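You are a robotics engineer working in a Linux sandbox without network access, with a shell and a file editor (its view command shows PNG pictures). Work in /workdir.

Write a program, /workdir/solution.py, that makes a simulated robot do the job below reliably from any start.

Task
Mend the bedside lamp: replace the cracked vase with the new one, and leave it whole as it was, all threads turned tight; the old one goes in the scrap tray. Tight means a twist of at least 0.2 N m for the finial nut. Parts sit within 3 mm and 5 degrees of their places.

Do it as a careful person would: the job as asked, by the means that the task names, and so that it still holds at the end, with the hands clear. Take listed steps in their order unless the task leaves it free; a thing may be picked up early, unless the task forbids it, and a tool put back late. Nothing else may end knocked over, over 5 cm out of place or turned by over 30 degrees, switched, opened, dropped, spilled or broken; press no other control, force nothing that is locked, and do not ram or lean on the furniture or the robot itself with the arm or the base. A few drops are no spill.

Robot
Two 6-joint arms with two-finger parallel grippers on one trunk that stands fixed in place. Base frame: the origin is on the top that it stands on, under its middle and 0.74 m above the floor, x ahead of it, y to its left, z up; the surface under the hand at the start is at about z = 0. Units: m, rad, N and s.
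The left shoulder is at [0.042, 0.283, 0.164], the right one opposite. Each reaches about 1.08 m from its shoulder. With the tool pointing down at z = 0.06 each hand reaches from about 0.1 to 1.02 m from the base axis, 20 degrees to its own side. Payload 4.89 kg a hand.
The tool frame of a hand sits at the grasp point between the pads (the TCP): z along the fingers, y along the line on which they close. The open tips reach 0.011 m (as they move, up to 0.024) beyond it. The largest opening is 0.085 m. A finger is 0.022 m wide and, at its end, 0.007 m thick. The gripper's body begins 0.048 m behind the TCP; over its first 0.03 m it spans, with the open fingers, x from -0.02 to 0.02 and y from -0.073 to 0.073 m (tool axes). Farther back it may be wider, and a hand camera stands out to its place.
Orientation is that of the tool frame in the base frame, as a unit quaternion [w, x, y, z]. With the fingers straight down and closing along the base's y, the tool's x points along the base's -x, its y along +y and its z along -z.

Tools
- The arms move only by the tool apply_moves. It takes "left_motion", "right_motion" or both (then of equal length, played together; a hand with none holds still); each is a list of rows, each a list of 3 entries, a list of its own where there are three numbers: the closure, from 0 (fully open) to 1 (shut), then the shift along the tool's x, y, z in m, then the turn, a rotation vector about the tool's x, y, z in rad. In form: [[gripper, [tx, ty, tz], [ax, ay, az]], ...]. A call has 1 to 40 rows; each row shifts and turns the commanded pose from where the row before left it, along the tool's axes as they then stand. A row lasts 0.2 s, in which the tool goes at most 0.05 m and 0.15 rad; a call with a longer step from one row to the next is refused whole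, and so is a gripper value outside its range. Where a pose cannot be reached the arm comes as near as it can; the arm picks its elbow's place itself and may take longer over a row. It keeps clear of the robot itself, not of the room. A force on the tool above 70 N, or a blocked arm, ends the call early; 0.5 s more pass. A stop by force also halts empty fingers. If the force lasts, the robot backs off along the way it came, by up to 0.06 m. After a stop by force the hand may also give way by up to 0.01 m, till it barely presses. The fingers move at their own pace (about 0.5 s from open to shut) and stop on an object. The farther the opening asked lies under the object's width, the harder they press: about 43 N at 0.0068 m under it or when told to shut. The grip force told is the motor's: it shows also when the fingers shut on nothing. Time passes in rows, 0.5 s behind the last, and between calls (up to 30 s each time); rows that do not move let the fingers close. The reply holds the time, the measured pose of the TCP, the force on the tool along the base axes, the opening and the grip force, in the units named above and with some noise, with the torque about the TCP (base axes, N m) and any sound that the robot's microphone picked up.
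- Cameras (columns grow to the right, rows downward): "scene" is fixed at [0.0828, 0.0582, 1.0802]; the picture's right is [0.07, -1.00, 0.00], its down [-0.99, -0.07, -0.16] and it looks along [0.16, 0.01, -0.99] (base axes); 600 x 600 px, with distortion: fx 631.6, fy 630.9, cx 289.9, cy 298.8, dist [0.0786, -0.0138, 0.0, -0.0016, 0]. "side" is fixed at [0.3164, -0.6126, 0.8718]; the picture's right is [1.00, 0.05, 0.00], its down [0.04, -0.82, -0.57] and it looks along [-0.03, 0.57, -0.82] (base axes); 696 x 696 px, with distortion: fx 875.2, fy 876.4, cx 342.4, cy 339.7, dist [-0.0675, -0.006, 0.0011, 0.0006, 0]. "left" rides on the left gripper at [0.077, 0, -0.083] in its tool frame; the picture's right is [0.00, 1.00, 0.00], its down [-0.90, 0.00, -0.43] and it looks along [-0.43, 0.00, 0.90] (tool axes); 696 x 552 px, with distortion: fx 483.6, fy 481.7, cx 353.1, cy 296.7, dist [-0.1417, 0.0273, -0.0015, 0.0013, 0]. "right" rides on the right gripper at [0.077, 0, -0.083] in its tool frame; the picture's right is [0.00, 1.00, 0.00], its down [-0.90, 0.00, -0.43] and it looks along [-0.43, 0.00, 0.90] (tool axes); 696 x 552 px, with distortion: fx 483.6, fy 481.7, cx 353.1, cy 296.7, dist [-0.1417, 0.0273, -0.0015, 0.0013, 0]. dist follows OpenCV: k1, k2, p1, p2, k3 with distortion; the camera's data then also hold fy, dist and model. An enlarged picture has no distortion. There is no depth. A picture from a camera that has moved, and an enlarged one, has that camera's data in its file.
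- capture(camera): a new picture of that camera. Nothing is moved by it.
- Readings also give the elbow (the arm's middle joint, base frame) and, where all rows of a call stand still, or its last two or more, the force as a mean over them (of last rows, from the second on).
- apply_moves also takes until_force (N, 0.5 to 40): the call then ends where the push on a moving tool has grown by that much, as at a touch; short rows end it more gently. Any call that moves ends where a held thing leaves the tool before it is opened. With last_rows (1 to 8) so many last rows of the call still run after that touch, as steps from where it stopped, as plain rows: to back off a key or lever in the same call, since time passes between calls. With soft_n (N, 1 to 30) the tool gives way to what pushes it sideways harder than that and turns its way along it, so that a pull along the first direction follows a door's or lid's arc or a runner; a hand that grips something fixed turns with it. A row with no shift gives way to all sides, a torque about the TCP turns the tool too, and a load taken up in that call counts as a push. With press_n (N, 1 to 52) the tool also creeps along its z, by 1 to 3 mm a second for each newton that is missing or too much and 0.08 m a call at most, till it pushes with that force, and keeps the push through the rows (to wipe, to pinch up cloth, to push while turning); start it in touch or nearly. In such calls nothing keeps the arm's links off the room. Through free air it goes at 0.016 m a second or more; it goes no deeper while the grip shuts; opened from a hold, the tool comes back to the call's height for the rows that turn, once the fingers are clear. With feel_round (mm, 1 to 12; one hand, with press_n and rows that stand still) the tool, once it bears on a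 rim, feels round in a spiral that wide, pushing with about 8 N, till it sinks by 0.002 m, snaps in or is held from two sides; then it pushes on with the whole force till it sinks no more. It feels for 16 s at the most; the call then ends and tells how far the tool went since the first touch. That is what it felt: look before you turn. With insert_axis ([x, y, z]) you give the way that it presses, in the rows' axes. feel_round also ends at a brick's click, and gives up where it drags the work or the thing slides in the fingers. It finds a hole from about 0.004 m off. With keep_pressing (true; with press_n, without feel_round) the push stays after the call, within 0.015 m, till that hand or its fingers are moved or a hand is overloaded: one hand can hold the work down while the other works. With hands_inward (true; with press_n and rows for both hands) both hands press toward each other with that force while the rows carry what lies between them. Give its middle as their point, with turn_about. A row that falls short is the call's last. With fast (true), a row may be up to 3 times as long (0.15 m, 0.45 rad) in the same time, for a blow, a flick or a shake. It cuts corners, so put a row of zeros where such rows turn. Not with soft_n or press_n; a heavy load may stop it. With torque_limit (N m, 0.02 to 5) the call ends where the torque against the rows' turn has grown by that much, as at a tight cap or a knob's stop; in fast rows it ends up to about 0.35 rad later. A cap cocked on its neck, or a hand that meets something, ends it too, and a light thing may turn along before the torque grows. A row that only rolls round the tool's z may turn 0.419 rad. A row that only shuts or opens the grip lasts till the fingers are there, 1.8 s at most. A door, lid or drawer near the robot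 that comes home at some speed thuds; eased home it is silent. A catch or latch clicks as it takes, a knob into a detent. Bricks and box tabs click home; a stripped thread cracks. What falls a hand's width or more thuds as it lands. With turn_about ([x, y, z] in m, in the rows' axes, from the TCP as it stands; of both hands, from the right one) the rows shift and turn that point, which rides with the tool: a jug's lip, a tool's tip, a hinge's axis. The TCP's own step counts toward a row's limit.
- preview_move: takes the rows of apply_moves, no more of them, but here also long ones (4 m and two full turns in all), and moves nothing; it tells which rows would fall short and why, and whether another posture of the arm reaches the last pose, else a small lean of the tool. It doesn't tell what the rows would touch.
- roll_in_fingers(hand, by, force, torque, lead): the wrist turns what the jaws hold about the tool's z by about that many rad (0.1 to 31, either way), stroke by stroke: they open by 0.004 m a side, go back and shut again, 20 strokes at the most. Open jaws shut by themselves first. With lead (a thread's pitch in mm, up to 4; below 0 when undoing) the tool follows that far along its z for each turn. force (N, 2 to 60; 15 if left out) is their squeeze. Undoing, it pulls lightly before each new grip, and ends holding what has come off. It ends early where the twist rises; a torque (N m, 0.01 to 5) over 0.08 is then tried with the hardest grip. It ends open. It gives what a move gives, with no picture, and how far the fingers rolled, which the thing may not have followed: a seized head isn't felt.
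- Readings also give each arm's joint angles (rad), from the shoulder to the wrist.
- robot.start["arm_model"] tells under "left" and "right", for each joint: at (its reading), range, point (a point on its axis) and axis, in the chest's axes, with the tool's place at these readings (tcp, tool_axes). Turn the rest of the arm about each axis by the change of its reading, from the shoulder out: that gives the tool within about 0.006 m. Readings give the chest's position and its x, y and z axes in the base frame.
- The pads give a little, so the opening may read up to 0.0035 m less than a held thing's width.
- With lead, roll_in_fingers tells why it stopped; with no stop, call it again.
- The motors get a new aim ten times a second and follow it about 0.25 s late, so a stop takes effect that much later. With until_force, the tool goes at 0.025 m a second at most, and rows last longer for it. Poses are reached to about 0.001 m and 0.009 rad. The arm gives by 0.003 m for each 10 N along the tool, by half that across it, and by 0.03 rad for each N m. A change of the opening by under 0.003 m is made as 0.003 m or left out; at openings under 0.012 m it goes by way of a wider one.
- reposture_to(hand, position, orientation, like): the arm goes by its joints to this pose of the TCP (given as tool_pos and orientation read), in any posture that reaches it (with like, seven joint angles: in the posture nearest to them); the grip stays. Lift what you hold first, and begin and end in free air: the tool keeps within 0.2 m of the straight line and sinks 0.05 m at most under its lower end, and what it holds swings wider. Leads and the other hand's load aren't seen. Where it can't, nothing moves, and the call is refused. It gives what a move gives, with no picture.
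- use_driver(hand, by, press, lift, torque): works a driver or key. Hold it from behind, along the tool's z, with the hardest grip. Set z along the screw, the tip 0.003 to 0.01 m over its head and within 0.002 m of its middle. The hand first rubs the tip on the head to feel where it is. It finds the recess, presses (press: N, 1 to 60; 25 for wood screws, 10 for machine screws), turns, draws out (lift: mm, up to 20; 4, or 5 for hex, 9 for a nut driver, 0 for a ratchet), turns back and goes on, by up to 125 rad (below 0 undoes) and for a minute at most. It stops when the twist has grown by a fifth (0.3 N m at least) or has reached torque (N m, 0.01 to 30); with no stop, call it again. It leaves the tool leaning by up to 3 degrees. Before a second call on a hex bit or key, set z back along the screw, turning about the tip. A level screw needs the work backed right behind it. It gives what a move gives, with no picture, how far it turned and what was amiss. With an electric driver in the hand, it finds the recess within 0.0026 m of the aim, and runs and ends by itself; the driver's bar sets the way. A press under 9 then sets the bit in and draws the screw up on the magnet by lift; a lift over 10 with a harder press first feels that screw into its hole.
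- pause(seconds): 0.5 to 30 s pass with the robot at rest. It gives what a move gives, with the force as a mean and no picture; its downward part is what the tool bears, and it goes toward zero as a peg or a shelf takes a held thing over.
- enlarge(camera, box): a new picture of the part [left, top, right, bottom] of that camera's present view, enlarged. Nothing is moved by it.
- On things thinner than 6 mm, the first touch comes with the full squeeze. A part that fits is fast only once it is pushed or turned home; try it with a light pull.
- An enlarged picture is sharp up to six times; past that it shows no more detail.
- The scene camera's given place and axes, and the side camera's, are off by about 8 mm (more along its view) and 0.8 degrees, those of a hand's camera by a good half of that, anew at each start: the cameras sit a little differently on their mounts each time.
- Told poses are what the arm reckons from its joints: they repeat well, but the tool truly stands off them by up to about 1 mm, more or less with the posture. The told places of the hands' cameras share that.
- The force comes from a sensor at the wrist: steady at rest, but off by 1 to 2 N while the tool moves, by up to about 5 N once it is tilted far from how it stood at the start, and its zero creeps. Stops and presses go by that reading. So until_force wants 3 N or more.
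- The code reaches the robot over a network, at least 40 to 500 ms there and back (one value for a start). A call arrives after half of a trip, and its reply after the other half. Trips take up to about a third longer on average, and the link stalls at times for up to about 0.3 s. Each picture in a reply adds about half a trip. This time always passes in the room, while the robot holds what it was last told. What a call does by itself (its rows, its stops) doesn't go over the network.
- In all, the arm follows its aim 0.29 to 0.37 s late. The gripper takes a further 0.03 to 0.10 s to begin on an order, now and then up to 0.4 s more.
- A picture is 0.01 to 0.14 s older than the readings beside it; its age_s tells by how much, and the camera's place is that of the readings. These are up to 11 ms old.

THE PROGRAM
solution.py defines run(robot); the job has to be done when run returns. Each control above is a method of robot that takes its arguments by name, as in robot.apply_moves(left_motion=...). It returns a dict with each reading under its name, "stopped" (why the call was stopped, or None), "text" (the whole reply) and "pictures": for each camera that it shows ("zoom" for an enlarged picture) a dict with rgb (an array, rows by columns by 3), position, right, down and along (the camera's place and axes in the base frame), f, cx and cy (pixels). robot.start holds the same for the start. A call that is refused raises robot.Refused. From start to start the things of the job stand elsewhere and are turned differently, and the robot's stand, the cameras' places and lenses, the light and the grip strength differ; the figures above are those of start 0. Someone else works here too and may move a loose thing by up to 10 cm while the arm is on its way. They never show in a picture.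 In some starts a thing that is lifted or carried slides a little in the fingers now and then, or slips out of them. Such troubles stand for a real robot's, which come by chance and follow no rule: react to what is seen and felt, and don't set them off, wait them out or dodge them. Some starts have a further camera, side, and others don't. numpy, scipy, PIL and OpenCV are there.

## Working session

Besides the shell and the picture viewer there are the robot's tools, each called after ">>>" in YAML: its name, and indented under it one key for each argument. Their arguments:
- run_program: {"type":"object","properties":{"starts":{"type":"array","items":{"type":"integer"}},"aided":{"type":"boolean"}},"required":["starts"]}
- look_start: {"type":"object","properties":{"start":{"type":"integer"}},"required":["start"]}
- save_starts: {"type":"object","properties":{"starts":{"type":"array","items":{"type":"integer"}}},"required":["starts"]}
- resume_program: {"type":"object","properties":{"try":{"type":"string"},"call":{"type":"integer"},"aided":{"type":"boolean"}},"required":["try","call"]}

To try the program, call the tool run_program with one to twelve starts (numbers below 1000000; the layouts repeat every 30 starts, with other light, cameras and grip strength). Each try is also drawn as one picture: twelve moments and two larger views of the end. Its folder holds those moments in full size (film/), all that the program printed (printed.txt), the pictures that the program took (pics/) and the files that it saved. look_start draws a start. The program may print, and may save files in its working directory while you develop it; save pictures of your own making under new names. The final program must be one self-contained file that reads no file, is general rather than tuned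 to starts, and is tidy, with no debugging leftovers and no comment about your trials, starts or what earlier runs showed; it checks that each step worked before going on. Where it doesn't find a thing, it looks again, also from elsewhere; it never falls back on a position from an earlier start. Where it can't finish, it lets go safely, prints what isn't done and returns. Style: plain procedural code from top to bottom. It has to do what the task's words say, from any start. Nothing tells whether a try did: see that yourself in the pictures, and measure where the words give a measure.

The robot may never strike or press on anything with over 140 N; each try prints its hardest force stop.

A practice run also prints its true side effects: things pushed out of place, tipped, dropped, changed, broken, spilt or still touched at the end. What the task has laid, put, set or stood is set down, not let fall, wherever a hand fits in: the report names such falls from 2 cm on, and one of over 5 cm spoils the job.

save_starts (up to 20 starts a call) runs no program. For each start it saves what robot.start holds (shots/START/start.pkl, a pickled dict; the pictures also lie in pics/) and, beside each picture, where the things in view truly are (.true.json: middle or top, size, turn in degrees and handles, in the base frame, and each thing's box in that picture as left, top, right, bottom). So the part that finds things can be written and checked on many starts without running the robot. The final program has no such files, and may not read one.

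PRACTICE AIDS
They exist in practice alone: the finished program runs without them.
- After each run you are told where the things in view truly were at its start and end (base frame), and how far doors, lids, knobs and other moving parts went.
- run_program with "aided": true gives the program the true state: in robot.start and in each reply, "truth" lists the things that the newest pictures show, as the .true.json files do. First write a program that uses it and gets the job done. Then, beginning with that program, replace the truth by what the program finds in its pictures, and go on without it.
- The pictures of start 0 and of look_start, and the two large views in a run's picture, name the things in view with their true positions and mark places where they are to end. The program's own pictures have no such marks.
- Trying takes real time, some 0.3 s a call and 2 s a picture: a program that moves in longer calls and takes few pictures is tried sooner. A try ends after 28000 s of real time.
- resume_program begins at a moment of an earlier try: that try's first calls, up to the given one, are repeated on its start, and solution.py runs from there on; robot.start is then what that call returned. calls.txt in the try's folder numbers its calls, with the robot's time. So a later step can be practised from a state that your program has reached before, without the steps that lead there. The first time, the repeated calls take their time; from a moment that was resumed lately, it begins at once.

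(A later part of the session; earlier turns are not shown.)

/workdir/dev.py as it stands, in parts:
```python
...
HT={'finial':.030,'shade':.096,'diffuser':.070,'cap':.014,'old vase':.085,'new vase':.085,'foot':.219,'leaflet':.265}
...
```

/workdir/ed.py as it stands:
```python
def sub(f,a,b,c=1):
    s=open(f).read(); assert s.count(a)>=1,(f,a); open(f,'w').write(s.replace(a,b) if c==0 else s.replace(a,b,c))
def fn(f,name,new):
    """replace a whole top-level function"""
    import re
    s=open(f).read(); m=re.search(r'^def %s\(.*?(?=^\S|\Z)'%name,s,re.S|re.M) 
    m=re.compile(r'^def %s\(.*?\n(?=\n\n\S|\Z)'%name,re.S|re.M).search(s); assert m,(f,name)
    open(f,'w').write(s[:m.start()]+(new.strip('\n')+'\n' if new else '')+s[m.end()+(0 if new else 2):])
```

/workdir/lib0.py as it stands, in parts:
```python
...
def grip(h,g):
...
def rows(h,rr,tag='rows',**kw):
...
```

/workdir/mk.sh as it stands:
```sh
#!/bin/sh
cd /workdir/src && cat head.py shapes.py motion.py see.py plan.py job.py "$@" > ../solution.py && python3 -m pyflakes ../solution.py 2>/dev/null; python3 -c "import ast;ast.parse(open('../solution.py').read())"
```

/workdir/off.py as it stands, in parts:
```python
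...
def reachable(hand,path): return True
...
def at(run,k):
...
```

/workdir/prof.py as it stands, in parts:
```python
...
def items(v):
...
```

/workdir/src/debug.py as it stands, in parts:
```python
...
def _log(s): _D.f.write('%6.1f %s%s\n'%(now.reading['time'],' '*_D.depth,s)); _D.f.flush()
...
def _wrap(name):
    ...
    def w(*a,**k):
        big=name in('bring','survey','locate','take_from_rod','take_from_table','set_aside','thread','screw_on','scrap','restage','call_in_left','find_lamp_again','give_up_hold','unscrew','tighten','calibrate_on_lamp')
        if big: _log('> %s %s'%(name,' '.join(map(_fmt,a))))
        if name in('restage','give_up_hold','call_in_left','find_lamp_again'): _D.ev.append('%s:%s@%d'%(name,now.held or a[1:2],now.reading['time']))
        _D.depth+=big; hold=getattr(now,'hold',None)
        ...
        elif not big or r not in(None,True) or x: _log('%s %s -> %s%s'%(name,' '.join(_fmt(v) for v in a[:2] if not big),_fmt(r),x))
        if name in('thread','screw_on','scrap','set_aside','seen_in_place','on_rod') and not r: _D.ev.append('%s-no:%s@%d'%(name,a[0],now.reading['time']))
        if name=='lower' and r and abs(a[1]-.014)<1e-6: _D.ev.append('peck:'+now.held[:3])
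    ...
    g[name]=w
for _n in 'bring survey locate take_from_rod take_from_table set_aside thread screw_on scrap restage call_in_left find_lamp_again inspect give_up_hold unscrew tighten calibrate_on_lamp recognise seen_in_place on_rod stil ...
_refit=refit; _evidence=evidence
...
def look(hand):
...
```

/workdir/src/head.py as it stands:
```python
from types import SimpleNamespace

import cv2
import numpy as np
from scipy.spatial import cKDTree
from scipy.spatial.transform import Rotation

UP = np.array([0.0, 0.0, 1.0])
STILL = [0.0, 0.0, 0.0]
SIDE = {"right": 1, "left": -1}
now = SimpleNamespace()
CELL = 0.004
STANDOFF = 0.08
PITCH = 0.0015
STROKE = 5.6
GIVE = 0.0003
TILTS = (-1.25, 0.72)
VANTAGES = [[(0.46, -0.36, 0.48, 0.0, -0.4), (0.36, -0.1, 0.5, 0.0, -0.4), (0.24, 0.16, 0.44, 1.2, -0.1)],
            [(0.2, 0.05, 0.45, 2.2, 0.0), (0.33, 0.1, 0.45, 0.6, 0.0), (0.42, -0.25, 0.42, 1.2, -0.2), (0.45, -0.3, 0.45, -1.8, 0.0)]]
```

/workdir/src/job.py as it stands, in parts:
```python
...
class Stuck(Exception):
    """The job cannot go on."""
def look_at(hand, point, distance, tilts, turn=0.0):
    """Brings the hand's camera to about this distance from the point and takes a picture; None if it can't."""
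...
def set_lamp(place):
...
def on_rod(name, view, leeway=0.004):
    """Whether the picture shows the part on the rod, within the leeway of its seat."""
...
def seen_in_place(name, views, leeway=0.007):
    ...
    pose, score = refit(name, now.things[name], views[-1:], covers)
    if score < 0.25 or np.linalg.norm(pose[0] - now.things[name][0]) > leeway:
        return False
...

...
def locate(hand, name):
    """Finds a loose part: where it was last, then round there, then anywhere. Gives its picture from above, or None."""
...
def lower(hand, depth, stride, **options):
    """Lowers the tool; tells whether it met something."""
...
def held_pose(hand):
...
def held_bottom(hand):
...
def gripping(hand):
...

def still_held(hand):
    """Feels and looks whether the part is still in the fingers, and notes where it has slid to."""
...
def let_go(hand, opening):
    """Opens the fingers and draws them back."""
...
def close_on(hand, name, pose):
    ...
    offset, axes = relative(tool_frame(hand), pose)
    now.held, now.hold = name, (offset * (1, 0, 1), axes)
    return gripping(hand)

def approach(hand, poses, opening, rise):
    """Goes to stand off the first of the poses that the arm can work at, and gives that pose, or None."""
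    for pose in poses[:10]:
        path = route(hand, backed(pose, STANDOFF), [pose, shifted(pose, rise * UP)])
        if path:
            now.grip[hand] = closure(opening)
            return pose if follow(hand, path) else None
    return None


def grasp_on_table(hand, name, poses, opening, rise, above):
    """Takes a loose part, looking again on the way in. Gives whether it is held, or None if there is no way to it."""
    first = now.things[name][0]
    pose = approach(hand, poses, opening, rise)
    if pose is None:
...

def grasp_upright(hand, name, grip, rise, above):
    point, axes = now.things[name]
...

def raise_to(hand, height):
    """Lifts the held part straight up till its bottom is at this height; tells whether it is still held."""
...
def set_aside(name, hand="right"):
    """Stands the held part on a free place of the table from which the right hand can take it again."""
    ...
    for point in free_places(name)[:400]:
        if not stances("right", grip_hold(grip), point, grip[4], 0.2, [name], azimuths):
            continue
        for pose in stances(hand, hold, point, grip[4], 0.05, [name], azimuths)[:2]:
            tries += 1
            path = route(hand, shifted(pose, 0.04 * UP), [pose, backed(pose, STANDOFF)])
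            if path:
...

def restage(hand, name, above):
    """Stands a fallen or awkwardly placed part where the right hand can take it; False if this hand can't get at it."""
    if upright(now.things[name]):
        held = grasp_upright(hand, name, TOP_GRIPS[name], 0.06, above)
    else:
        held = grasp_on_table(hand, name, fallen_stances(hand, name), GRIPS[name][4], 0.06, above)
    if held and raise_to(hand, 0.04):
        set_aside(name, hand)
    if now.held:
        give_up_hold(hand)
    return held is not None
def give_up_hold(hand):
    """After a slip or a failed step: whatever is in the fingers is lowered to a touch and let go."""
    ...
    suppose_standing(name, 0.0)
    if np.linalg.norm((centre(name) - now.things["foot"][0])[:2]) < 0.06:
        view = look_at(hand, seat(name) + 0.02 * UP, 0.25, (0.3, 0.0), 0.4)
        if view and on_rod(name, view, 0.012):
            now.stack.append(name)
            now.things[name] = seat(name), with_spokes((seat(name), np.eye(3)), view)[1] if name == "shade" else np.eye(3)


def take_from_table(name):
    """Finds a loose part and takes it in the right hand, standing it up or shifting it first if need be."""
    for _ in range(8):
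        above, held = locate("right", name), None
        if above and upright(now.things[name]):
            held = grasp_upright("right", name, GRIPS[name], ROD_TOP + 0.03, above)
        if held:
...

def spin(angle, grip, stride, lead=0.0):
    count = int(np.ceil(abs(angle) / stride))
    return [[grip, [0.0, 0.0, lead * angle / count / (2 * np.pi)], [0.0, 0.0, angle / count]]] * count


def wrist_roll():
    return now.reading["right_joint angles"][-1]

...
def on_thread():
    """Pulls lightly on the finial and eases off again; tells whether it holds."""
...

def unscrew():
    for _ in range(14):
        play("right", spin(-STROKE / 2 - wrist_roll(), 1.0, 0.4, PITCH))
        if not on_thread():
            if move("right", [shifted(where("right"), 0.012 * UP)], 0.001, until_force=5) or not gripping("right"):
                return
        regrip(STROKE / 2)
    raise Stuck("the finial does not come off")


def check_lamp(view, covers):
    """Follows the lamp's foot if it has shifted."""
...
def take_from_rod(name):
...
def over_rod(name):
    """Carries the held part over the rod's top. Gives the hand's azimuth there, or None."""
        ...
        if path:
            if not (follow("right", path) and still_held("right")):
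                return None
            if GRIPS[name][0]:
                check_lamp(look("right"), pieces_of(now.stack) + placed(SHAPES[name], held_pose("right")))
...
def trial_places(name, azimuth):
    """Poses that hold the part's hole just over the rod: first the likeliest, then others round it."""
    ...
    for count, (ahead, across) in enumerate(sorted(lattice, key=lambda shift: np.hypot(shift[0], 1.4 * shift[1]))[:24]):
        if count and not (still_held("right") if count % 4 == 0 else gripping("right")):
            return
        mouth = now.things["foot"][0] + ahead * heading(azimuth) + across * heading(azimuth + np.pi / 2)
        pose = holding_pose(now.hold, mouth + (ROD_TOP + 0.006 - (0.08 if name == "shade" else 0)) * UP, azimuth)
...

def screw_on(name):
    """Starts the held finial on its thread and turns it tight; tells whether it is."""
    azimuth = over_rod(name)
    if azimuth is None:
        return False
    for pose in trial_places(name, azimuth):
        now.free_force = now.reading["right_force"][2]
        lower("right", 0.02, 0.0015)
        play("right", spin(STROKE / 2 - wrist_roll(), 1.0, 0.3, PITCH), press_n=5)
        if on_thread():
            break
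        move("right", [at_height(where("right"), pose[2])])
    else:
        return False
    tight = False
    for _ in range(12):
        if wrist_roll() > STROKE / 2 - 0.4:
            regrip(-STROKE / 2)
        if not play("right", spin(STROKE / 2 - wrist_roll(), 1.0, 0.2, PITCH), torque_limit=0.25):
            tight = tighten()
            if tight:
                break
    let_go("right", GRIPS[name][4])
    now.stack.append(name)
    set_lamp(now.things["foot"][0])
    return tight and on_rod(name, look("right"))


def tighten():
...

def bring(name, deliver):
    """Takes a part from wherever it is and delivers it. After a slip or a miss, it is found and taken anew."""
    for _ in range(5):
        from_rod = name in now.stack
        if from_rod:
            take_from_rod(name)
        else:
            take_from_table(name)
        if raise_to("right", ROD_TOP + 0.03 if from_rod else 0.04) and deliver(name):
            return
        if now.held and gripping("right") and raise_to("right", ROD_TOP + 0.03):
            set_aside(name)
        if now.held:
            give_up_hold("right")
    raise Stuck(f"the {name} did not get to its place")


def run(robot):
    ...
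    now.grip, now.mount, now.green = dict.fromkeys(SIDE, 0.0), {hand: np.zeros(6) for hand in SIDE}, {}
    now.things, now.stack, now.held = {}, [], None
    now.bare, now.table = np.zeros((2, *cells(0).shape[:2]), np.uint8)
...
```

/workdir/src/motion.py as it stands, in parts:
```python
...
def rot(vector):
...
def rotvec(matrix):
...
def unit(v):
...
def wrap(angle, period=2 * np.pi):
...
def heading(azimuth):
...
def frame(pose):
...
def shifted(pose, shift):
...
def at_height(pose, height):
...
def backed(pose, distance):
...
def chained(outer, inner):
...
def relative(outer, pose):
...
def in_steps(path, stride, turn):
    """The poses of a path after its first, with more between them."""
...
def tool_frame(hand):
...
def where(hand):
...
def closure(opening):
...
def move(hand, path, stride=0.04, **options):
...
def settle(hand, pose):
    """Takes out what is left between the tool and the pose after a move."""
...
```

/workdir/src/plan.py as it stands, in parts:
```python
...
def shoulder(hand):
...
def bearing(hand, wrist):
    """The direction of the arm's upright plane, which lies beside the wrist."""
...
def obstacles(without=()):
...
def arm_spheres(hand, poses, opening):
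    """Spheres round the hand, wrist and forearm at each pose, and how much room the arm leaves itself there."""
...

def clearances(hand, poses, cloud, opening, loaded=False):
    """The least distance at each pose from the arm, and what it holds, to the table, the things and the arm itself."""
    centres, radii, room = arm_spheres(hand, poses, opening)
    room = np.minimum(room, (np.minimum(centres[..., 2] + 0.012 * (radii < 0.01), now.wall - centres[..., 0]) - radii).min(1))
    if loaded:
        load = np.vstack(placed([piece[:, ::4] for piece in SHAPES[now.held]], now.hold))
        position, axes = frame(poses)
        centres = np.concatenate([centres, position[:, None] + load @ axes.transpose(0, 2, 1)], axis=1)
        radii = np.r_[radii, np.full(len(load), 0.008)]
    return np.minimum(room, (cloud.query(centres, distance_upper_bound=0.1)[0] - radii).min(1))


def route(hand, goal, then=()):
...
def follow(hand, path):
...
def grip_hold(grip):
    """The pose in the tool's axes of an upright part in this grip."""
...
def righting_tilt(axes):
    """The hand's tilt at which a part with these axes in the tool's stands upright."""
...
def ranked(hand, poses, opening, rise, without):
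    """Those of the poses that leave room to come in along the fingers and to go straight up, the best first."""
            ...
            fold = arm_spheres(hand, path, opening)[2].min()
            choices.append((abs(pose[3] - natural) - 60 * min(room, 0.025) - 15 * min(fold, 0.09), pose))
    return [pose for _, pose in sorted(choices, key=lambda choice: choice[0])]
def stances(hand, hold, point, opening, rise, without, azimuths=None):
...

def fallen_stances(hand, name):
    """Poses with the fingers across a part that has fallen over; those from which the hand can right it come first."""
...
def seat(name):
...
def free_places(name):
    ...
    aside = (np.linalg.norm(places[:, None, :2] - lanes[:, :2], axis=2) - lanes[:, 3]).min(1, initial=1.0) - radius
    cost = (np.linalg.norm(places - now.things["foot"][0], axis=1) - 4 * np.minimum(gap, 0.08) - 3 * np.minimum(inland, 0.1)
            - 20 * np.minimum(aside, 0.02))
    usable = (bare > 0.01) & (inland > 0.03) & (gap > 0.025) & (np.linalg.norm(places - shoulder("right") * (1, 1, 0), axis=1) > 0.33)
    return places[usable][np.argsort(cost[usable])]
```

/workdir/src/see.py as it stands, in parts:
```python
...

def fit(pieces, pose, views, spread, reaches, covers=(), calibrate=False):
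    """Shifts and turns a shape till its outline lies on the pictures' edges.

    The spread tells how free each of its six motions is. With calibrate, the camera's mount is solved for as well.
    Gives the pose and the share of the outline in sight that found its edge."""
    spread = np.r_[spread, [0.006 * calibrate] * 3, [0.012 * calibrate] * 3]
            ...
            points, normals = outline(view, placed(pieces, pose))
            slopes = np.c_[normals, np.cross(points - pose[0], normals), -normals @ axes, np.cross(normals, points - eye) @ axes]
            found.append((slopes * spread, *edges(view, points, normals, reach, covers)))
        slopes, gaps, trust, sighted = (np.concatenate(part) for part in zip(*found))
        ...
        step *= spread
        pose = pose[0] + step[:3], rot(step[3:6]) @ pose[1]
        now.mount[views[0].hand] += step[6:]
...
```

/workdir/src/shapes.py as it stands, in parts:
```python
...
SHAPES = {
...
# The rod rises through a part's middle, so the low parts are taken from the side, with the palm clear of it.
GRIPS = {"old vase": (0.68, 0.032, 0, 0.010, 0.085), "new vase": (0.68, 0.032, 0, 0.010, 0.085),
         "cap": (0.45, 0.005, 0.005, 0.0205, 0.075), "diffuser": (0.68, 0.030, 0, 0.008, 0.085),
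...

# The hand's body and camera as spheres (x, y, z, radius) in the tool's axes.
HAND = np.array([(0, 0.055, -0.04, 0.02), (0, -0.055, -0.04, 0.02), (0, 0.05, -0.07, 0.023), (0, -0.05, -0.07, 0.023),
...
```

```bash
cd /workdir && python3 - <<'E'
from ed import *
sub('src/head.py','from scipy.spatial import cKDTree','from scipy.sparse.csgraph import dijkstra\nfrom scipy.spatial import cKDTree')
sub('src/see.py','covers=(), calibrate=False):','covers=(), calibrate=False, basis=np.eye(3)):')
sub('src/see.py',"The spread tells how free each of its six motions is. With calibrate, the camera's mount is solved for as well.\n    Gives","The spread tells how free each of its six motions is, along and about the basis. With calibrate, the camera's mount\n    is solved for as well. Gives")
sub('src/see.py','''            slopes = np.c_[normals, np.cross(points - pose[0], normals), -normals @ axes, np.cross(normals, points - eye) @ axes]
''','''            slopes = np.c_[normals @ basis, np.cross(points - pose[0], normals) @ basis,
                           -normals @ axes, np.cross(normals, points - eye) @ axes]
''')
sub('src/see.py','pose = pose[0] + step[:3], rot(step[3:6]) @ pose[1]','pose = pose[0] + basis @ step[:3], rot(basis @ step[3:6]) @ pose[1]')
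P='src/plan.py'
fn(P,'clearances','''
def clearances(hand, poses, cloud, opening, loaded=False):
    """The least distance at each pose from the arm, and what it holds, to the table, the wall and the things."""
    centres, radii, fold = arm_spheres(hand, poses, opening)
    if loaded:
        load = np.vstack(placed([piece[:, ::4] for piece in SHAPES[now.held]], now.hold))
        position, axes = frame(poses)
        centres = np.concatenate([centres, position[:, None] + load @ axes.transpose(0, 2, 1)], axis=1)
        radii = np.r_[radii, np.full(len(load), 0.008)]
    gaps = [centres[..., 2] + 0.012 * (radii < 0.007), now.wall - centres[..., 0], cloud.query(centres, distance_upper_bound=0.1)[0]]
    return np.minimum((np.min(gaps, axis=0) - radii).min(1), np.where(fold > 0, 1.0, fold))
''')
fn(P,'route','''
def waypoints(hand, ends):
    """The two ends of a move, and poses between them at several heights, nearer to the shoulder and farther from it."""
    return np.array([*ends] + [shifted(at_height(pose, height), away * unit((pose[:3] - shoulder(hand)) * (1, 1, 0)))
                               for pose in np.linspace(*ends, 5) for away in (0.0, 0.1, -0.1, 0.22)
                               for height in (*ends[:, 2], 0.13, 0.2, 0.28, 0.36, 0.44)])


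def too_near(hand, poses, cloud, ends):
    """Which poses leave too little room. Close to the ends of a move, little more is asked than those leave."""
    room = clearances(hand, np.vstack([ends, poses]), cloud, now.reading[hand + "_grip_width"], bool(now.held))
    needed = room[:2] - 0.003 + 0.08 * np.linalg.norm(poses[:, None, :3] - ends[:, :3], axis=2)
    return room[2:] < np.minimum(needed.min(1), 0.025)


def route(hand, goal, then=()):
    """The shortest clear path to the goal, from which the arm can also go on through the further poses, or None."""
    ends, cloud = np.array([where(hand), goal]), obstacles([now.held])
    nodes = waypoints(hand, ends)
    nodes = nodes[~too_near(hand, nodes, cloud, ends)]
    lengths = np.linalg.norm((nodes[:, None] - nodes) * (1, 1, 1, 0.06, 0.15), axis=2) + 0.02
    checked, previews = np.zeros(lengths.shape, bool), 0
    for _ in range(300):
        onward, chain = dijkstra(lengths, indices=1, return_predecessors=True)[1], [0]
        if onward[0] < 0 or previews == 4:
            break
        while chain[-1] != 1:
            chain.append(onward[chain[-1]])
        for a, b in zip(chain, chain[1:]):
            if not checked[a, b] and too_near(hand, in_steps(nodes[[a, b]], 0.015, 0.08), cloud, ends).any():
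                lengths[b, a] = 0
                break
            checked[a, b] = True
        else:
            if reachable(hand, [*nodes[chain[1:]], *then]):
                return list(nodes[chain[1:]])
            previews += 1
            tried = in_steps(nodes[chain], 0.015, 0.08)
            lengths[1, 0] = lengths[2 + np.flatnonzero(cKDTree(tried[:, :3]).query(nodes[2:, :3])[0] < 0.05 * previews)] = 0
    return None
''')
fn(P,'fallen_stances','''
def loose_stances(hand, name):
    """Poses with the fingers across a part, however it lies; those from which the hand can right it come first."""
    origin, axes = now.things[name]
    point = origin + max(GRIPS[name][1], SHAPES[name][-1][-1, 0, 2] - 0.045) * axes[:, 2]
    plane, poses = bearing(hand, point), []
    azimuths = np.arange(12) * np.pi / 6 if abs(axes[2, 2]) > 0.99 else np.arctan2(axes[1, 2], axes[0, 2]) + np.array([0, np.pi])
    for azimuth in plane + wrap(azimuths - plane):
        for tilt in np.array([-1.1, -0.9, -0.6, -0.3, 0.0, 0.25, 0.45]):
            pose = backed(np.r_[point, azimuth, tilt], 0.01)
            poses.append(at_height(pose, max(pose[2], 0.0025 + 0.0225 * np.cos(tilt) + 0.011 * abs(np.sin(tilt)))))
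    poses = ranked(hand, poses, GRIPS[name][4], LIFT, [name])
    tilts = np.array([righting_tilt(frame(pose)[1].T @ axes) for pose in poses])
    shortfalls = np.round(np.abs(tilts - np.clip(tilts, *TILTS)) / 0.3)
    return [poses[k] for k in np.argsort(shortfalls, kind="stable")]
''')
sub(P,'- 60 * min(room, 0.025) - 15 * min(fold, 0.09), pose))','+ 0.5 * abs(pose[4]) - 60 * min(room, 0.025) - 15 * min(fold, 0.09), pose))')
sub(P,'''    cost = (np.linalg.norm(places - now.things["foot"][0], axis=1) - 4 * np.minimum(gap, 0.08) - 3 * np.minimum(inland, 0.1)
            - 20 * np.minimum(aside, 0.02))
    usable = (bare > 0.01) & (inland > 0.03) & (gap > 0.025) & (np.linalg.norm(places - shoulder("right") * (1, 1, 0), axis=1) > 0.33)
''','''    reach = np.linalg.norm(places - shoulder("right") * (1, 1, 0), axis=1)
    cost = (np.linalg.norm(places - now.things["foot"][0], axis=1) + 1.5 * np.abs(reach - np.clip(reach, 0.42, 0.62))
            - 4 * np.minimum(gap, 0.08) - 3 * np.minimum(inland, 0.1) - 20 * np.minimum(aside, 0.02))
    usable = (bare > 0.01) & (inland > 0.03) & (gap > 0.025) & (reach > 0.33)
''')
sub('src/head.py','STANDOFF = 0.08\n','STANDOFF = 0.08\nLIFT = 0.045\n')
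S='src/shapes.py'
s=open(S).read(); a=s.index('GRIPS = {'); b=s.index("# The hand's body")
open(S,'w').write(s[:a]+'''GRIPS = {"old vase": (0.68, 0.024, 0, 0.010, 0.085), "new vase": (0.68, 0.024, 0, 0.010, 0.085),
         "cap": (0.45, 0.005, 0.005, 0.0205, 0.075), "diffuser": (0.68, 0.026, 0, 0.008, 0.085),
         "shade": (0, 0.096, 0, 0.0125, 0.045), "finial": (0, 0.011, 0, 0.014, 0.05)}

'''+s[b:])
J='src/job.py'
fn(J,'still_held','''
def fit_in_hand(hand, view):
    """The held part's pose as the picture shows it: it may have slid down between the pads and swung about their line."""
    (origin, axes), (tcp, basis), fits = held_pose(hand), tool_frame(hand), []
    for slide in np.arange(0, 0.04, 0.007):
        for swing in (0.0, 0.2, -0.2)[:3 if slide else 1]:
            turn = rot(swing * basis[:, 1])
            guess = tcp + turn @ (origin - slide * UP - tcp), turn @ axes
            pose, match = fit(SHAPES[now.held], guess, [view], [0.006, 0.001, 0.006, 0, 0.1, 0], (0.005, 0.004, 0.003, 0.002, 0.0015), basis=basis)
            fits.append((match + evidence(now.held, pose, [view]), pose))
    return fits


def still_held(hand):
    """Feels and looks whether the part is still in the fingers, and notes where it has slid to."""
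    if not gripping(hand):
        return False
    return True
''')
E
cat > t9.py <<'E'
from off import *
rng=np.random.default_rng(1); R={}
for run in ['016_start%d'%s for s in (1,2,4,6,7,8,9)]:
    L=open('runs/%s/log.txt'%run).read().split('\n')
    ks=[int(a.split('view')[1].split()[0]) for a,b in zip(L,L[1:]) if ' view' in a and '#' in a and 'still_held right -> True' in b]
    for k in ks:
        v=at(run,k); n=now.held; t0=time.time(); fits=fit_in_hand('right',v); T=v.T[n]; basis=tool_frame('right')[1]; fw=unit(np.cross(basis[:,1],UP))
        err=lambda p:np.array([fw,basis[:,1],UP])@(p[0]+p[1][:,2]*HT[n]/2-T['centre'])*1000
        sw=lambda p:np.degrees(p[1][:,2]@fw)
        far=[f[0] for f in fits if np.linalg.norm(err(f[1]))>5 or abs(sw(f[1]))>5]
        best=max(fits,key=lambda f:f[0])
        R.setdefault(n[-4:],[]).append([fits[0][0],*err(fits[0][1]),sw(fits[0][1]),max(far+[0])-fits[0][0],*err(best[1]),sw(best[1]),time.time()-t0])
        if max(far+[0])-fits[0][0]>0: print(run,k,n,np.array(R[n[-4:]][-1]),T.get('tilt'))
for k,e in R.items(): e=np.array(e); print(k,len(e)); print('  mean',e.mean(0)); print('  min ',e.min(0)); print('  max ',e.max(0))
E
python3 t9.py 2>&1 | sed 's/\(\.[0-9][0-9]\)[0-9]/\1/g'
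```

```text
016_start1 26 old vase [ 1.29  0.28 -0.57 -0.7    0.78  0.00  4.71 -0.66 -2.90  2.36  0.23] 0
016_start1 58 diffuser [  0.09   3.94   0.01  22.88  -0.30   0.58   1.04   0.31  -0.64 -13.96   0.17] 13
016_start1 60 diffuser [ 0.09  3.93 -0.03 21.10  0.30  0.77  1.     0.28 -0.44 -0.89  0.18] 5
016_start1 75 finial [ 1.57  0.48   0.21  -0.97  0.49  0.03  1.78  0.33 -2.67 10.81  0.14] 1
016_start2 37 new vase [ 1.30 -0.17 -0.31 -1.71  0.08  0.00  4.99 -0.35 -4.29  2.23  0.25] 0
016_start4 10 finial [ 1.64  0.68  -0.00 -0.51  0.42  0.04  3.35  0.09 -3.11 10.91  0.13] 0
016_start7 10 finial [  1.47  -0.38  -0.85  -0.20  -0.06   0.03   0.55  -0.57  -4.44 -11.29   0.15] 0
016_start8 10 finial [  1.47   0.50   0.25  -2.38  -0.44   0.10   0.52   0.41  -4.82 -11.38   0.13] 0
016_start9 64 finial [ 1.93  1.20  0.26 -2.62  1.38   0.     4.13  0.14 -5.55 11.48  0.14] 0
016_start9 65 finial [ 1.55  0.28  0.28 -1.21  1.18  0.08  2.59   0.46 -3.76 11.31  0.14] 0
nial 22
  mean [ 1.74  0.51 -0.01 -1.38  0.33 -0.02  1.02  0.01 -2.19  1.22   0.14]
  min  [  1.46  -1.14  -0.85  -2.62  -1.01  -0.30  -1.14  -0.63  -5.55 -11.38   0.13]
  max  [ 1.95  1.83  0.73   0.07  1.53  0.10  4.13  0.73   0.07 11.48  0.16 ]
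hade 29
  mean [ 1.82 -0.20  0.08  0.31 -0.09 -0.76  -0.17  0.08  0.25 -0.06   0.32]
  min  [ 1.63 -1.13 -0.65 -0.63 -0.62 -1.08 -1.10 -0.64 -0.79 -0.58  0.30]
  max  [ 1.94  0.41  0.62  1.35  0.61 -0.50  0.45  0.62  1.27  0.71  0.36]
user 32
  mean [ 1.02  0.38  0.11  1.08   0.03  -0.06  0.47  0.14 -0.48 -0.26  0.18]
  min  [  0.09  -1.00  -0.67  -2.39  -0.64  -0.19  -1.00  -0.71  -2.39 -13.96   0.16]
  max  [ 1.56  3.94  1.18 22.88  3.50  0.77  4.06  1.18  0.58   3.50  0.19]
cap 32
  mean [ 1.77 -1.3   -0.1    0.50  0.18 -0.17 -1.15 -0.10  0.41   0.11  0.15]
  min  [ 1.41 -2.35 -1.04 -0.33 -0.97 -0.38  -2.35 -1.04 -0.49 -1.26  0.14]
  max  [ 1.99 -0.15  0.75  1.39  2.72 -0.09  0.23  0.75  1.39  2.49  0.16]
vase 39
  mean [ 1.33  0.15 -0.08 -1.09  0.70 -0.12  0.62 -0.07  -1.34  0.85  0.24]
  min  [ 0.96 -1.65 -1.11 -2.69 -1.60 -0.43 -1.65 -1.11 -4.29 -1.60  0.23]
  max  [1.68 2.13 0.73 1.39 2.39 0.00 4.99 0.76 1.39 2.61 0.27]
```

```bash
cd /workdir && python3 - <<'E'
from ed import *
J='src/job.py'
fn(J,'fit_in_hand','''
def fit_in_hand(hand, view):
    """The held part's pose in the picture and its score: it may have slid down the pads and swung between them."""
    (origin, axes), (tcp, basis), fits = held_pose(hand), tool_frame(hand), []
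    for slide, swing in [(0.0, 0.0)] + [(slide, swing) for slide in np.arange(0.007, 0.04, 0.007) for swing in (0.0, 0.2, -0.2)]:
        turn = rot(swing * basis[:, 1])
        pose, match = fit(SHAPES[now.held], (tcp + turn @ (origin - slide * UP - tcp), turn @ axes), [view],
                          [0.006, 0.001, 0.006, 0, 0.1, 0], (0.005, 0.004, 0.003, 0.002, 0.0015), basis=basis)
        fits.append((pose, match + evidence(now.held, pose, [view]) - 0.2 * (slide > 0)))
    return max(fits, key=lambda entry: entry[1])
''')
fn(J,'still_held','''
def still_held(hand):
    """Feels and looks whether the part is still in the fingers, and notes where it has slid to."""
    if not gripping(hand):
        return False
    (origin, axes), (pose, score) = held_pose(hand), fit_in_hand(hand, look(hand))
    if score > 0.35 and (np.linalg.norm(pose[0] - origin) > 0.0045 or pose[1][:, 2] @ axes[:, 2] < np.cos(0.08)):
        now.hold, now.slid = relative(tool_frame(hand), pose), True
    return True
''')
sub(J,'now.held, now.hold = name, (offset * (1, 0, 1), axes)','now.held, now.hold, now.slid = name, (offset * (1, 0, 1), axes), False')
fn(J,'approach','''
def approach(hand, poses, opening, rise):
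    """Goes to stand off the first of the poses that the arm can work at, and gives that pose, or None."""
    for pose in poses[:10]:
        path = route(hand, backed(pose, STANDOFF), [pose, shifted(pose, rise * UP)])
        if path:
            now.grip[hand] = closure(opening)
            return pose if follow(hand, path) else None
    return None
''')
sub(J,'''def grasp_on_table(hand, name, poses, opening, rise, above):''','''def grasp_on_table(hand, name, poses, above):''')
sub(J,'''    first = now.things[name][0]
    pose = approach(hand, poses, opening, rise)''','''    first, opening = now.things[name][0], GRIPS[name][4]
    pose = approach(hand, poses, opening, LIFT)''')
fn(J,'grasp_upright','''
def gripping_stances(hand, name):
    """Poses for the usual grip on a part that stands on the table. The shade's spokes allow only some."""
    (point, axes), grip = now.things[name], GRIPS[name]
    azimuths = rotvec(axes)[2] + np.arange(-6, 7) * np.pi / 3 if name == "shade" else None
    return stances(hand, grip_hold(grip), point, grip[4], LIFT, [name], azimuths)
''')
fn(J,'raise_to','''
def near_rod(pose, distance):
    return np.linalg.norm((pose[0] - now.things["foot"][0])[:2]) < distance


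def lift_clear(hand):
    """Lifts the held part straight up, off the rod or off the table; tells whether it is still held."""
    height = ROD_TOP + 0.03 if near_rod(held_pose(hand), 0.05) else LIFT
    for _ in range(3):
        if height - held_bottom(hand) > 0.03:
            move(hand, [shifted(where(hand), 0.02 * UP)], 0.01)
        if gripping(hand) and height - held_bottom(hand) > 0.003:
            follow(hand, [shifted(where(hand), (height - held_bottom(hand)) * UP)])
        if not still_held(hand):
            return False
        if held_bottom(hand) > height - 0.01:
            break
    return True
''')
sub(J,'if not stances("right", grip_hold(grip), point, grip[4], 0.2, [name], azimuths):','if not stances("right", grip_hold(grip), point, grip[4], LIFT, [name], azimuths):')
sub(J,'stances(hand, hold, point, grip[4], 0.05, [name], azimuths)[:2]','stances(hand, hold, point, grip[4], LIFT, [name], azimuths)[:2]')
sub(J,'route(hand, shifted(pose, 0.04 * UP), [pose, backed(pose, STANDOFF)])','route(hand, shifted(pose, LIFT * UP), [pose, backed(pose, STANDOFF)])')
fn(J,'restage','''
def restage(hand, name, above):
    """Stands a fallen or awkwardly placed part where the right hand can take it; False if this hand can't get at it."""
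    held = grasp_on_table(hand, name, (gripping_stances if name == "shade" else loose_stances)(hand, name), above)
    if held and lift_clear(hand):
        set_aside(name, hand)
    if now.held:
        give_up_hold(hand)
    return held is not None
''')
sub(J,'held = grasp_upright("right", name, GRIPS[name], ROD_TOP + 0.03, above)','held = grasp_on_table("right", name, gripping_stances("right", name), above)')
sub(J,'''    if np.linalg.norm((centre(name) - now.things["foot"][0])[:2]) < 0.06:
        view = look_at(hand, seat(name) + 0.02 * UP, 0.25, (0.3, 0.0), 0.4)
        if view and on_rod(name, view, 0.012):
            now.stack.append(name)
            now.things[name] = seat(name), with_spokes((seat(name), np.eye(3)), view)[1] if name == "shade" else np.eye(3)
''','''    if near_rod(now.things[name], 0.06) and name not in ("finial", "shade"):
        view = look_at(hand, seat(name) + 0.02 * UP, 0.25, (0.3, 0.0), 0.4)
        if view and on_rod(name, view, 0.012):
            now.stack.append(name)
            now.things[name] = seat(name), np.eye(3)
''')
sub(J,'''def take_from_table(name):''','''def pick_out_finial():
    """Looks whether the finial has dropped in between the diffuser and the shade's rim, and lifts it out of there."""
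    lamp, angles = now.things["foot"][0], np.radians(np.arange(0, 360, 2.0))
    ring = lamp + 0.031 * heading(angles)[:, None] + lathe((4, 196), (9, 196))[:, ::4].reshape(-1, 3)
    for depth in (0.192, 0.19, 0.188, 0.188):
        view = look_at("right", lamp + 0.2 * UP, 0.2, (-0.4,))
        brass = likeness(colours(view, ring)[0], "brass").mean(1) if view else 0 * angles
        if brass.max() < 0.7:
            return
        outward = np.angle(np.exp(1j * angles) @ (brass > brass.max() - 0.2))
        axes = rot(outward * UP) @ rot([0, 0.6, 0])
        now.things["finial"] = lamp + 0.032 * heading(outward) + 0.194 * UP - 0.015 * axes[:, 2], axes
        plane = bearing("right", lamp)
        pose = np.r_[lamp + 0.027 * heading(outward) + (depth + 0.0225) * UP, plane + wrap(outward - plane, np.pi), 0]
        if approach("right", [pose], 0.036, LIFT) is not None:
            settle("right", backed(pose, 0.035))
            lower("right", 0.035, 0.002)
            if close_on("right", "finial", now.things["finial"]) and lift_clear("right"):
                set_aside("finial")
            if now.held:
                give_up_hold("right")
            if not near_rod(now.things["finial"], 0.1):
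                return


def take_from_table(name):''')
sub(J,'''        above, held = locate("right", name), None
''','''        if name == "finial" and "shade" in now.stack and near_rod(now.things[name], 0.1):
            pick_out_finial()
        above, held = locate("right", name), None
''')
fn(J,'spin','''
def spin(angle, grip, stride, lead=0.0):
    """Rows that roll the tool about its z and follow a thread's lead, in whole tenths of a millimetre."""
    angles = np.linspace(0, angle, int(abs(angle) / stride) + 2)
    advances = np.diff(np.round(lead * angles / (2 * np.pi), 4))
    return [[grip, [0.0, 0.0, advance], [0.0, 0.0, turn]] for advance, turn in zip(advances.tolist(), np.diff(angles).tolist())]
''')
fn(J,'regrip','''
def regrip(roll, height):
    """Lets the finial go, rolls the wrist to this reading and takes hold again with the tool at this height."""
    loose = closure(0.038)
    play("right", [[loose, STILL, STILL]] + spin(roll - wrist_roll(), loose, 0.4))
    play("right", [[loose, [0.0, 0.0, float(where("right")[2] - height)], STILL], [loose, STILL, STILL], [1.0, STILL, STILL]])


def stroke(roll, stride, **options):
    """Turns the held finial till the wrist reads this roll. Gives how far the thread has carried it up."""
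    first = wrist_roll()
    play("right", spin(roll - first, 1.0, stride, PITCH), **options)
    return PITCH * (first - wrist_roll()) / (2 * np.pi)
''')
fn(J,'unscrew','''
def unscrew():
    height = where("right")[2]
    for _ in range(14):
        height += stroke(-STROKE / 2, 0.4)
        if not on_thread():
            if move("right", [shifted(where("right"), 0.012 * UP)], 0.001, until_force=5) or not gripping("right"):
                return
        regrip(STROKE / 2, height)
    raise Stuck("the finial does not come off")
''')
sub(J,'''            if not (follow("right", path) and still_held("right")):
                return None
''','''            if not (follow("right", path) and still_held("right")) or now.slid:
                return None
''')
sub(J,'''        if count and not (still_held("right") if count % 4 == 0 else gripping("right")):
            return
''','''        if count and not (still_held("right") if count % 3 == 1 else gripping("right")) or now.slid:
            return
''')
fn(J,'screw_on','''
def screw_on(name):
    """Starts the held finial on its thread and turns it tight; tells whether it is."""
    azimuth = over_rod(name)
    if azimuth is None:
        return False
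    for pose in trial_places(name, azimuth):
        now.free_force = now.reading["right_force"][2]
        lower("right", 0.02, 0.0015)
        stroke(STROKE / 2, 0.3, press_n=5)
        height = where("right")[2]
        if on_thread():
            break
        move("right", [at_height(where("right"), pose[2])], 0.002, until_force=6)
    else:
        return False
    tight = False
    for _ in range(12):
        regrip(-STROKE / 2, height)
        height += stroke(STROKE / 2, 0.2, torque_limit=0.2)
        tight = bool(now.reading["stopped"]) and tighten(height)
        if tight:
            break
    let_go("right", GRIPS[name][4])
    now.stack.append(name)
    set_lamp(now.things["foot"][0])
    return tight and on_rod(name, look("right"))
''')
fn(J,'tighten','''
def tighten(height):
    """Takes a fresh grip and turns slowly; tells whether the wrist then measures well over the twist asked for."""
    regrip(min(wrist_roll(), STROKE / 2 - 1.0), height)
    slack = now.reading["right_wrist_torque"][2]
    stroke(wrist_roll() + 0.6, 0.02, torque_limit=0.35)
    return abs(now.reading["right_wrist_torque"][2] - slack) > 1.2 * TIGHT
''')
sub('src/head.py','GIVE = 0.0003\n','GIVE = 0.0003\nTIGHT = 0.2\n')
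fn(J,'bring','''
def bring(name, deliver):
    """Takes a part from wherever it is and delivers it. After a slip or a miss, it is found and taken anew."""
    for _ in range(5):
        if name in now.stack:
            take_from_rod(name)
        else:
            take_from_table(name)
        if lift_clear("right") and deliver(name):
            return
        if now.held and gripping("right") and lift_clear("right"):
            set_aside(name)
        if now.held:
            give_up_hold("right")
    raise Stuck(f"the {name} did not get to its place")
''')
sub(J,'if score < 0.25 or','if score < 0.15 or')
sub(J,'now.things, now.stack, now.held = {}, [], None','now.things, now.stack, now.held, now.slid = {}, [], None, False')
D='src/debug.py'
sub(D,"'restage','call_in_left'","'pick_out_finial','restage','call_in_left'")
sub(D,"if name in('restage',","if name in('pick_out_finial','restage',")
sub(D,"restage call_in_left find","pick_out_finial restage call_in_left find")
sub(D,"if name in('thread','screw_on'","if name=='tighten': _D.ev.append('T%.2f'%now.reading['right_wrist_torque'][2])\n        if name in('thread','screw_on'")
E
cat > src/drop.py <<'E'

# ================= development only: provoked drops
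_play=play; _close=close_on; _X=SimpleNamespace(n={},gone=0,plan=None)
def close_on(hand,name,pose):
    _X.n[name]=_X.n.get(name,0)+1; _X.gone=0; _X.from_=now.things[name][0]; return _close(hand,name,pose)
def play(hand,rows,**o):
    if _X.plan is None:
        p=now.robot.start['truth']; key=[round(t['centre'][0],3) for t in p if t['name']=='new vase']
        _X.plan=PLAN.get(key[0],()) if key else ()
    if now.held and _X.plan and _X.plan[:2]==(now.held,_X.n[now.held]) and not o and now.grip[hand]==1.0:
        pose=tool_frame(hand); h=held_pose(hand)[0]; last=0
        for k,r in enumerate(rows):
            pose=chained(pose,(np.array(r[1]),rot(r[2]))); d=chained(pose,now.hold)[0]-_X.from_
            if (np.linalg.norm(d) if _X.plan[2]>0 else np.linalg.norm(d[:2]))>abs(_X.plan[2]):
                g=closure(now.reading[hand+'_grip_width']+0.012); _X.plan=()
                rest=(rows[k:]+[[1,STILL,STILL]]*4)
                _play(hand,rows[:k]+[[g,*r[1:]] for r in rest[:2]]+[[1.0,STILL,STILL]]*3); _D.ev.append('DROP:%s@%d'%(now.held,now.reading['time'])); _log('!! DROP')
                now.reading['stopped']='the held thing left the tool'; return False
    return _play(hand,rows,**o)
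E
./mk.sh debug.py; python3 - <<'E'
from off import *
v=at('016_start2',66); now.things['finial']=(np.array([.1235,.182,0]),I); t=time.time()
P=loose_stances('right','finial'); print(len(P),np.array(P[:3]),time.time()-t); t=time.time(); print(np.array(route('right',backed(P[0],.08))),time.time()-t)
v=at('016_start0',14); print(now.held,where('right'),free_places('shade')[:3]); t=time.time()
print(np.array(route('right',np.array([0.36, 0.2806, 0.1479, 1.5736, 0]))),time.time()-t)
v=at('016_start6',61); print(now.held,where('right')); t=time.time()
print(np.array(route('right',np.array([0.3247, 0.1, 0.3596, 1.568, -0.0071]))),time.time()-t)
E
```

```text
15 [[ 0.123  0.185  0.027  1.571 -0.3  ]
 [ 0.125  0.185  0.027  1.047 -0.3  ]
 [ 0.126  0.187  0.027  1.047 -0.6  ]] 0.09101986885070801
[[ 0.123  0.209  0.104  1.571 -0.3  ]] 0.020162105560302734
shade [0.324 0.05  0.357 1.574 0.   ] [[0.32 0.28 0.  ]
 [0.34 0.28 0.  ]
 [0.36 0.28 0.  ]]
[[0.342 0.165 0.36  1.574 0.   ]
 [0.36  0.281 0.148 1.574 0.   ]] 0.3400461673736572
shade [ 0.241  0.3    0.148  1.562 -0.001]
[[ 0.283  0.2    0.36   1.565 -0.004]
 [ 0.325  0.1    0.36   1.568 -0.007]] 0.1929795742034912
```

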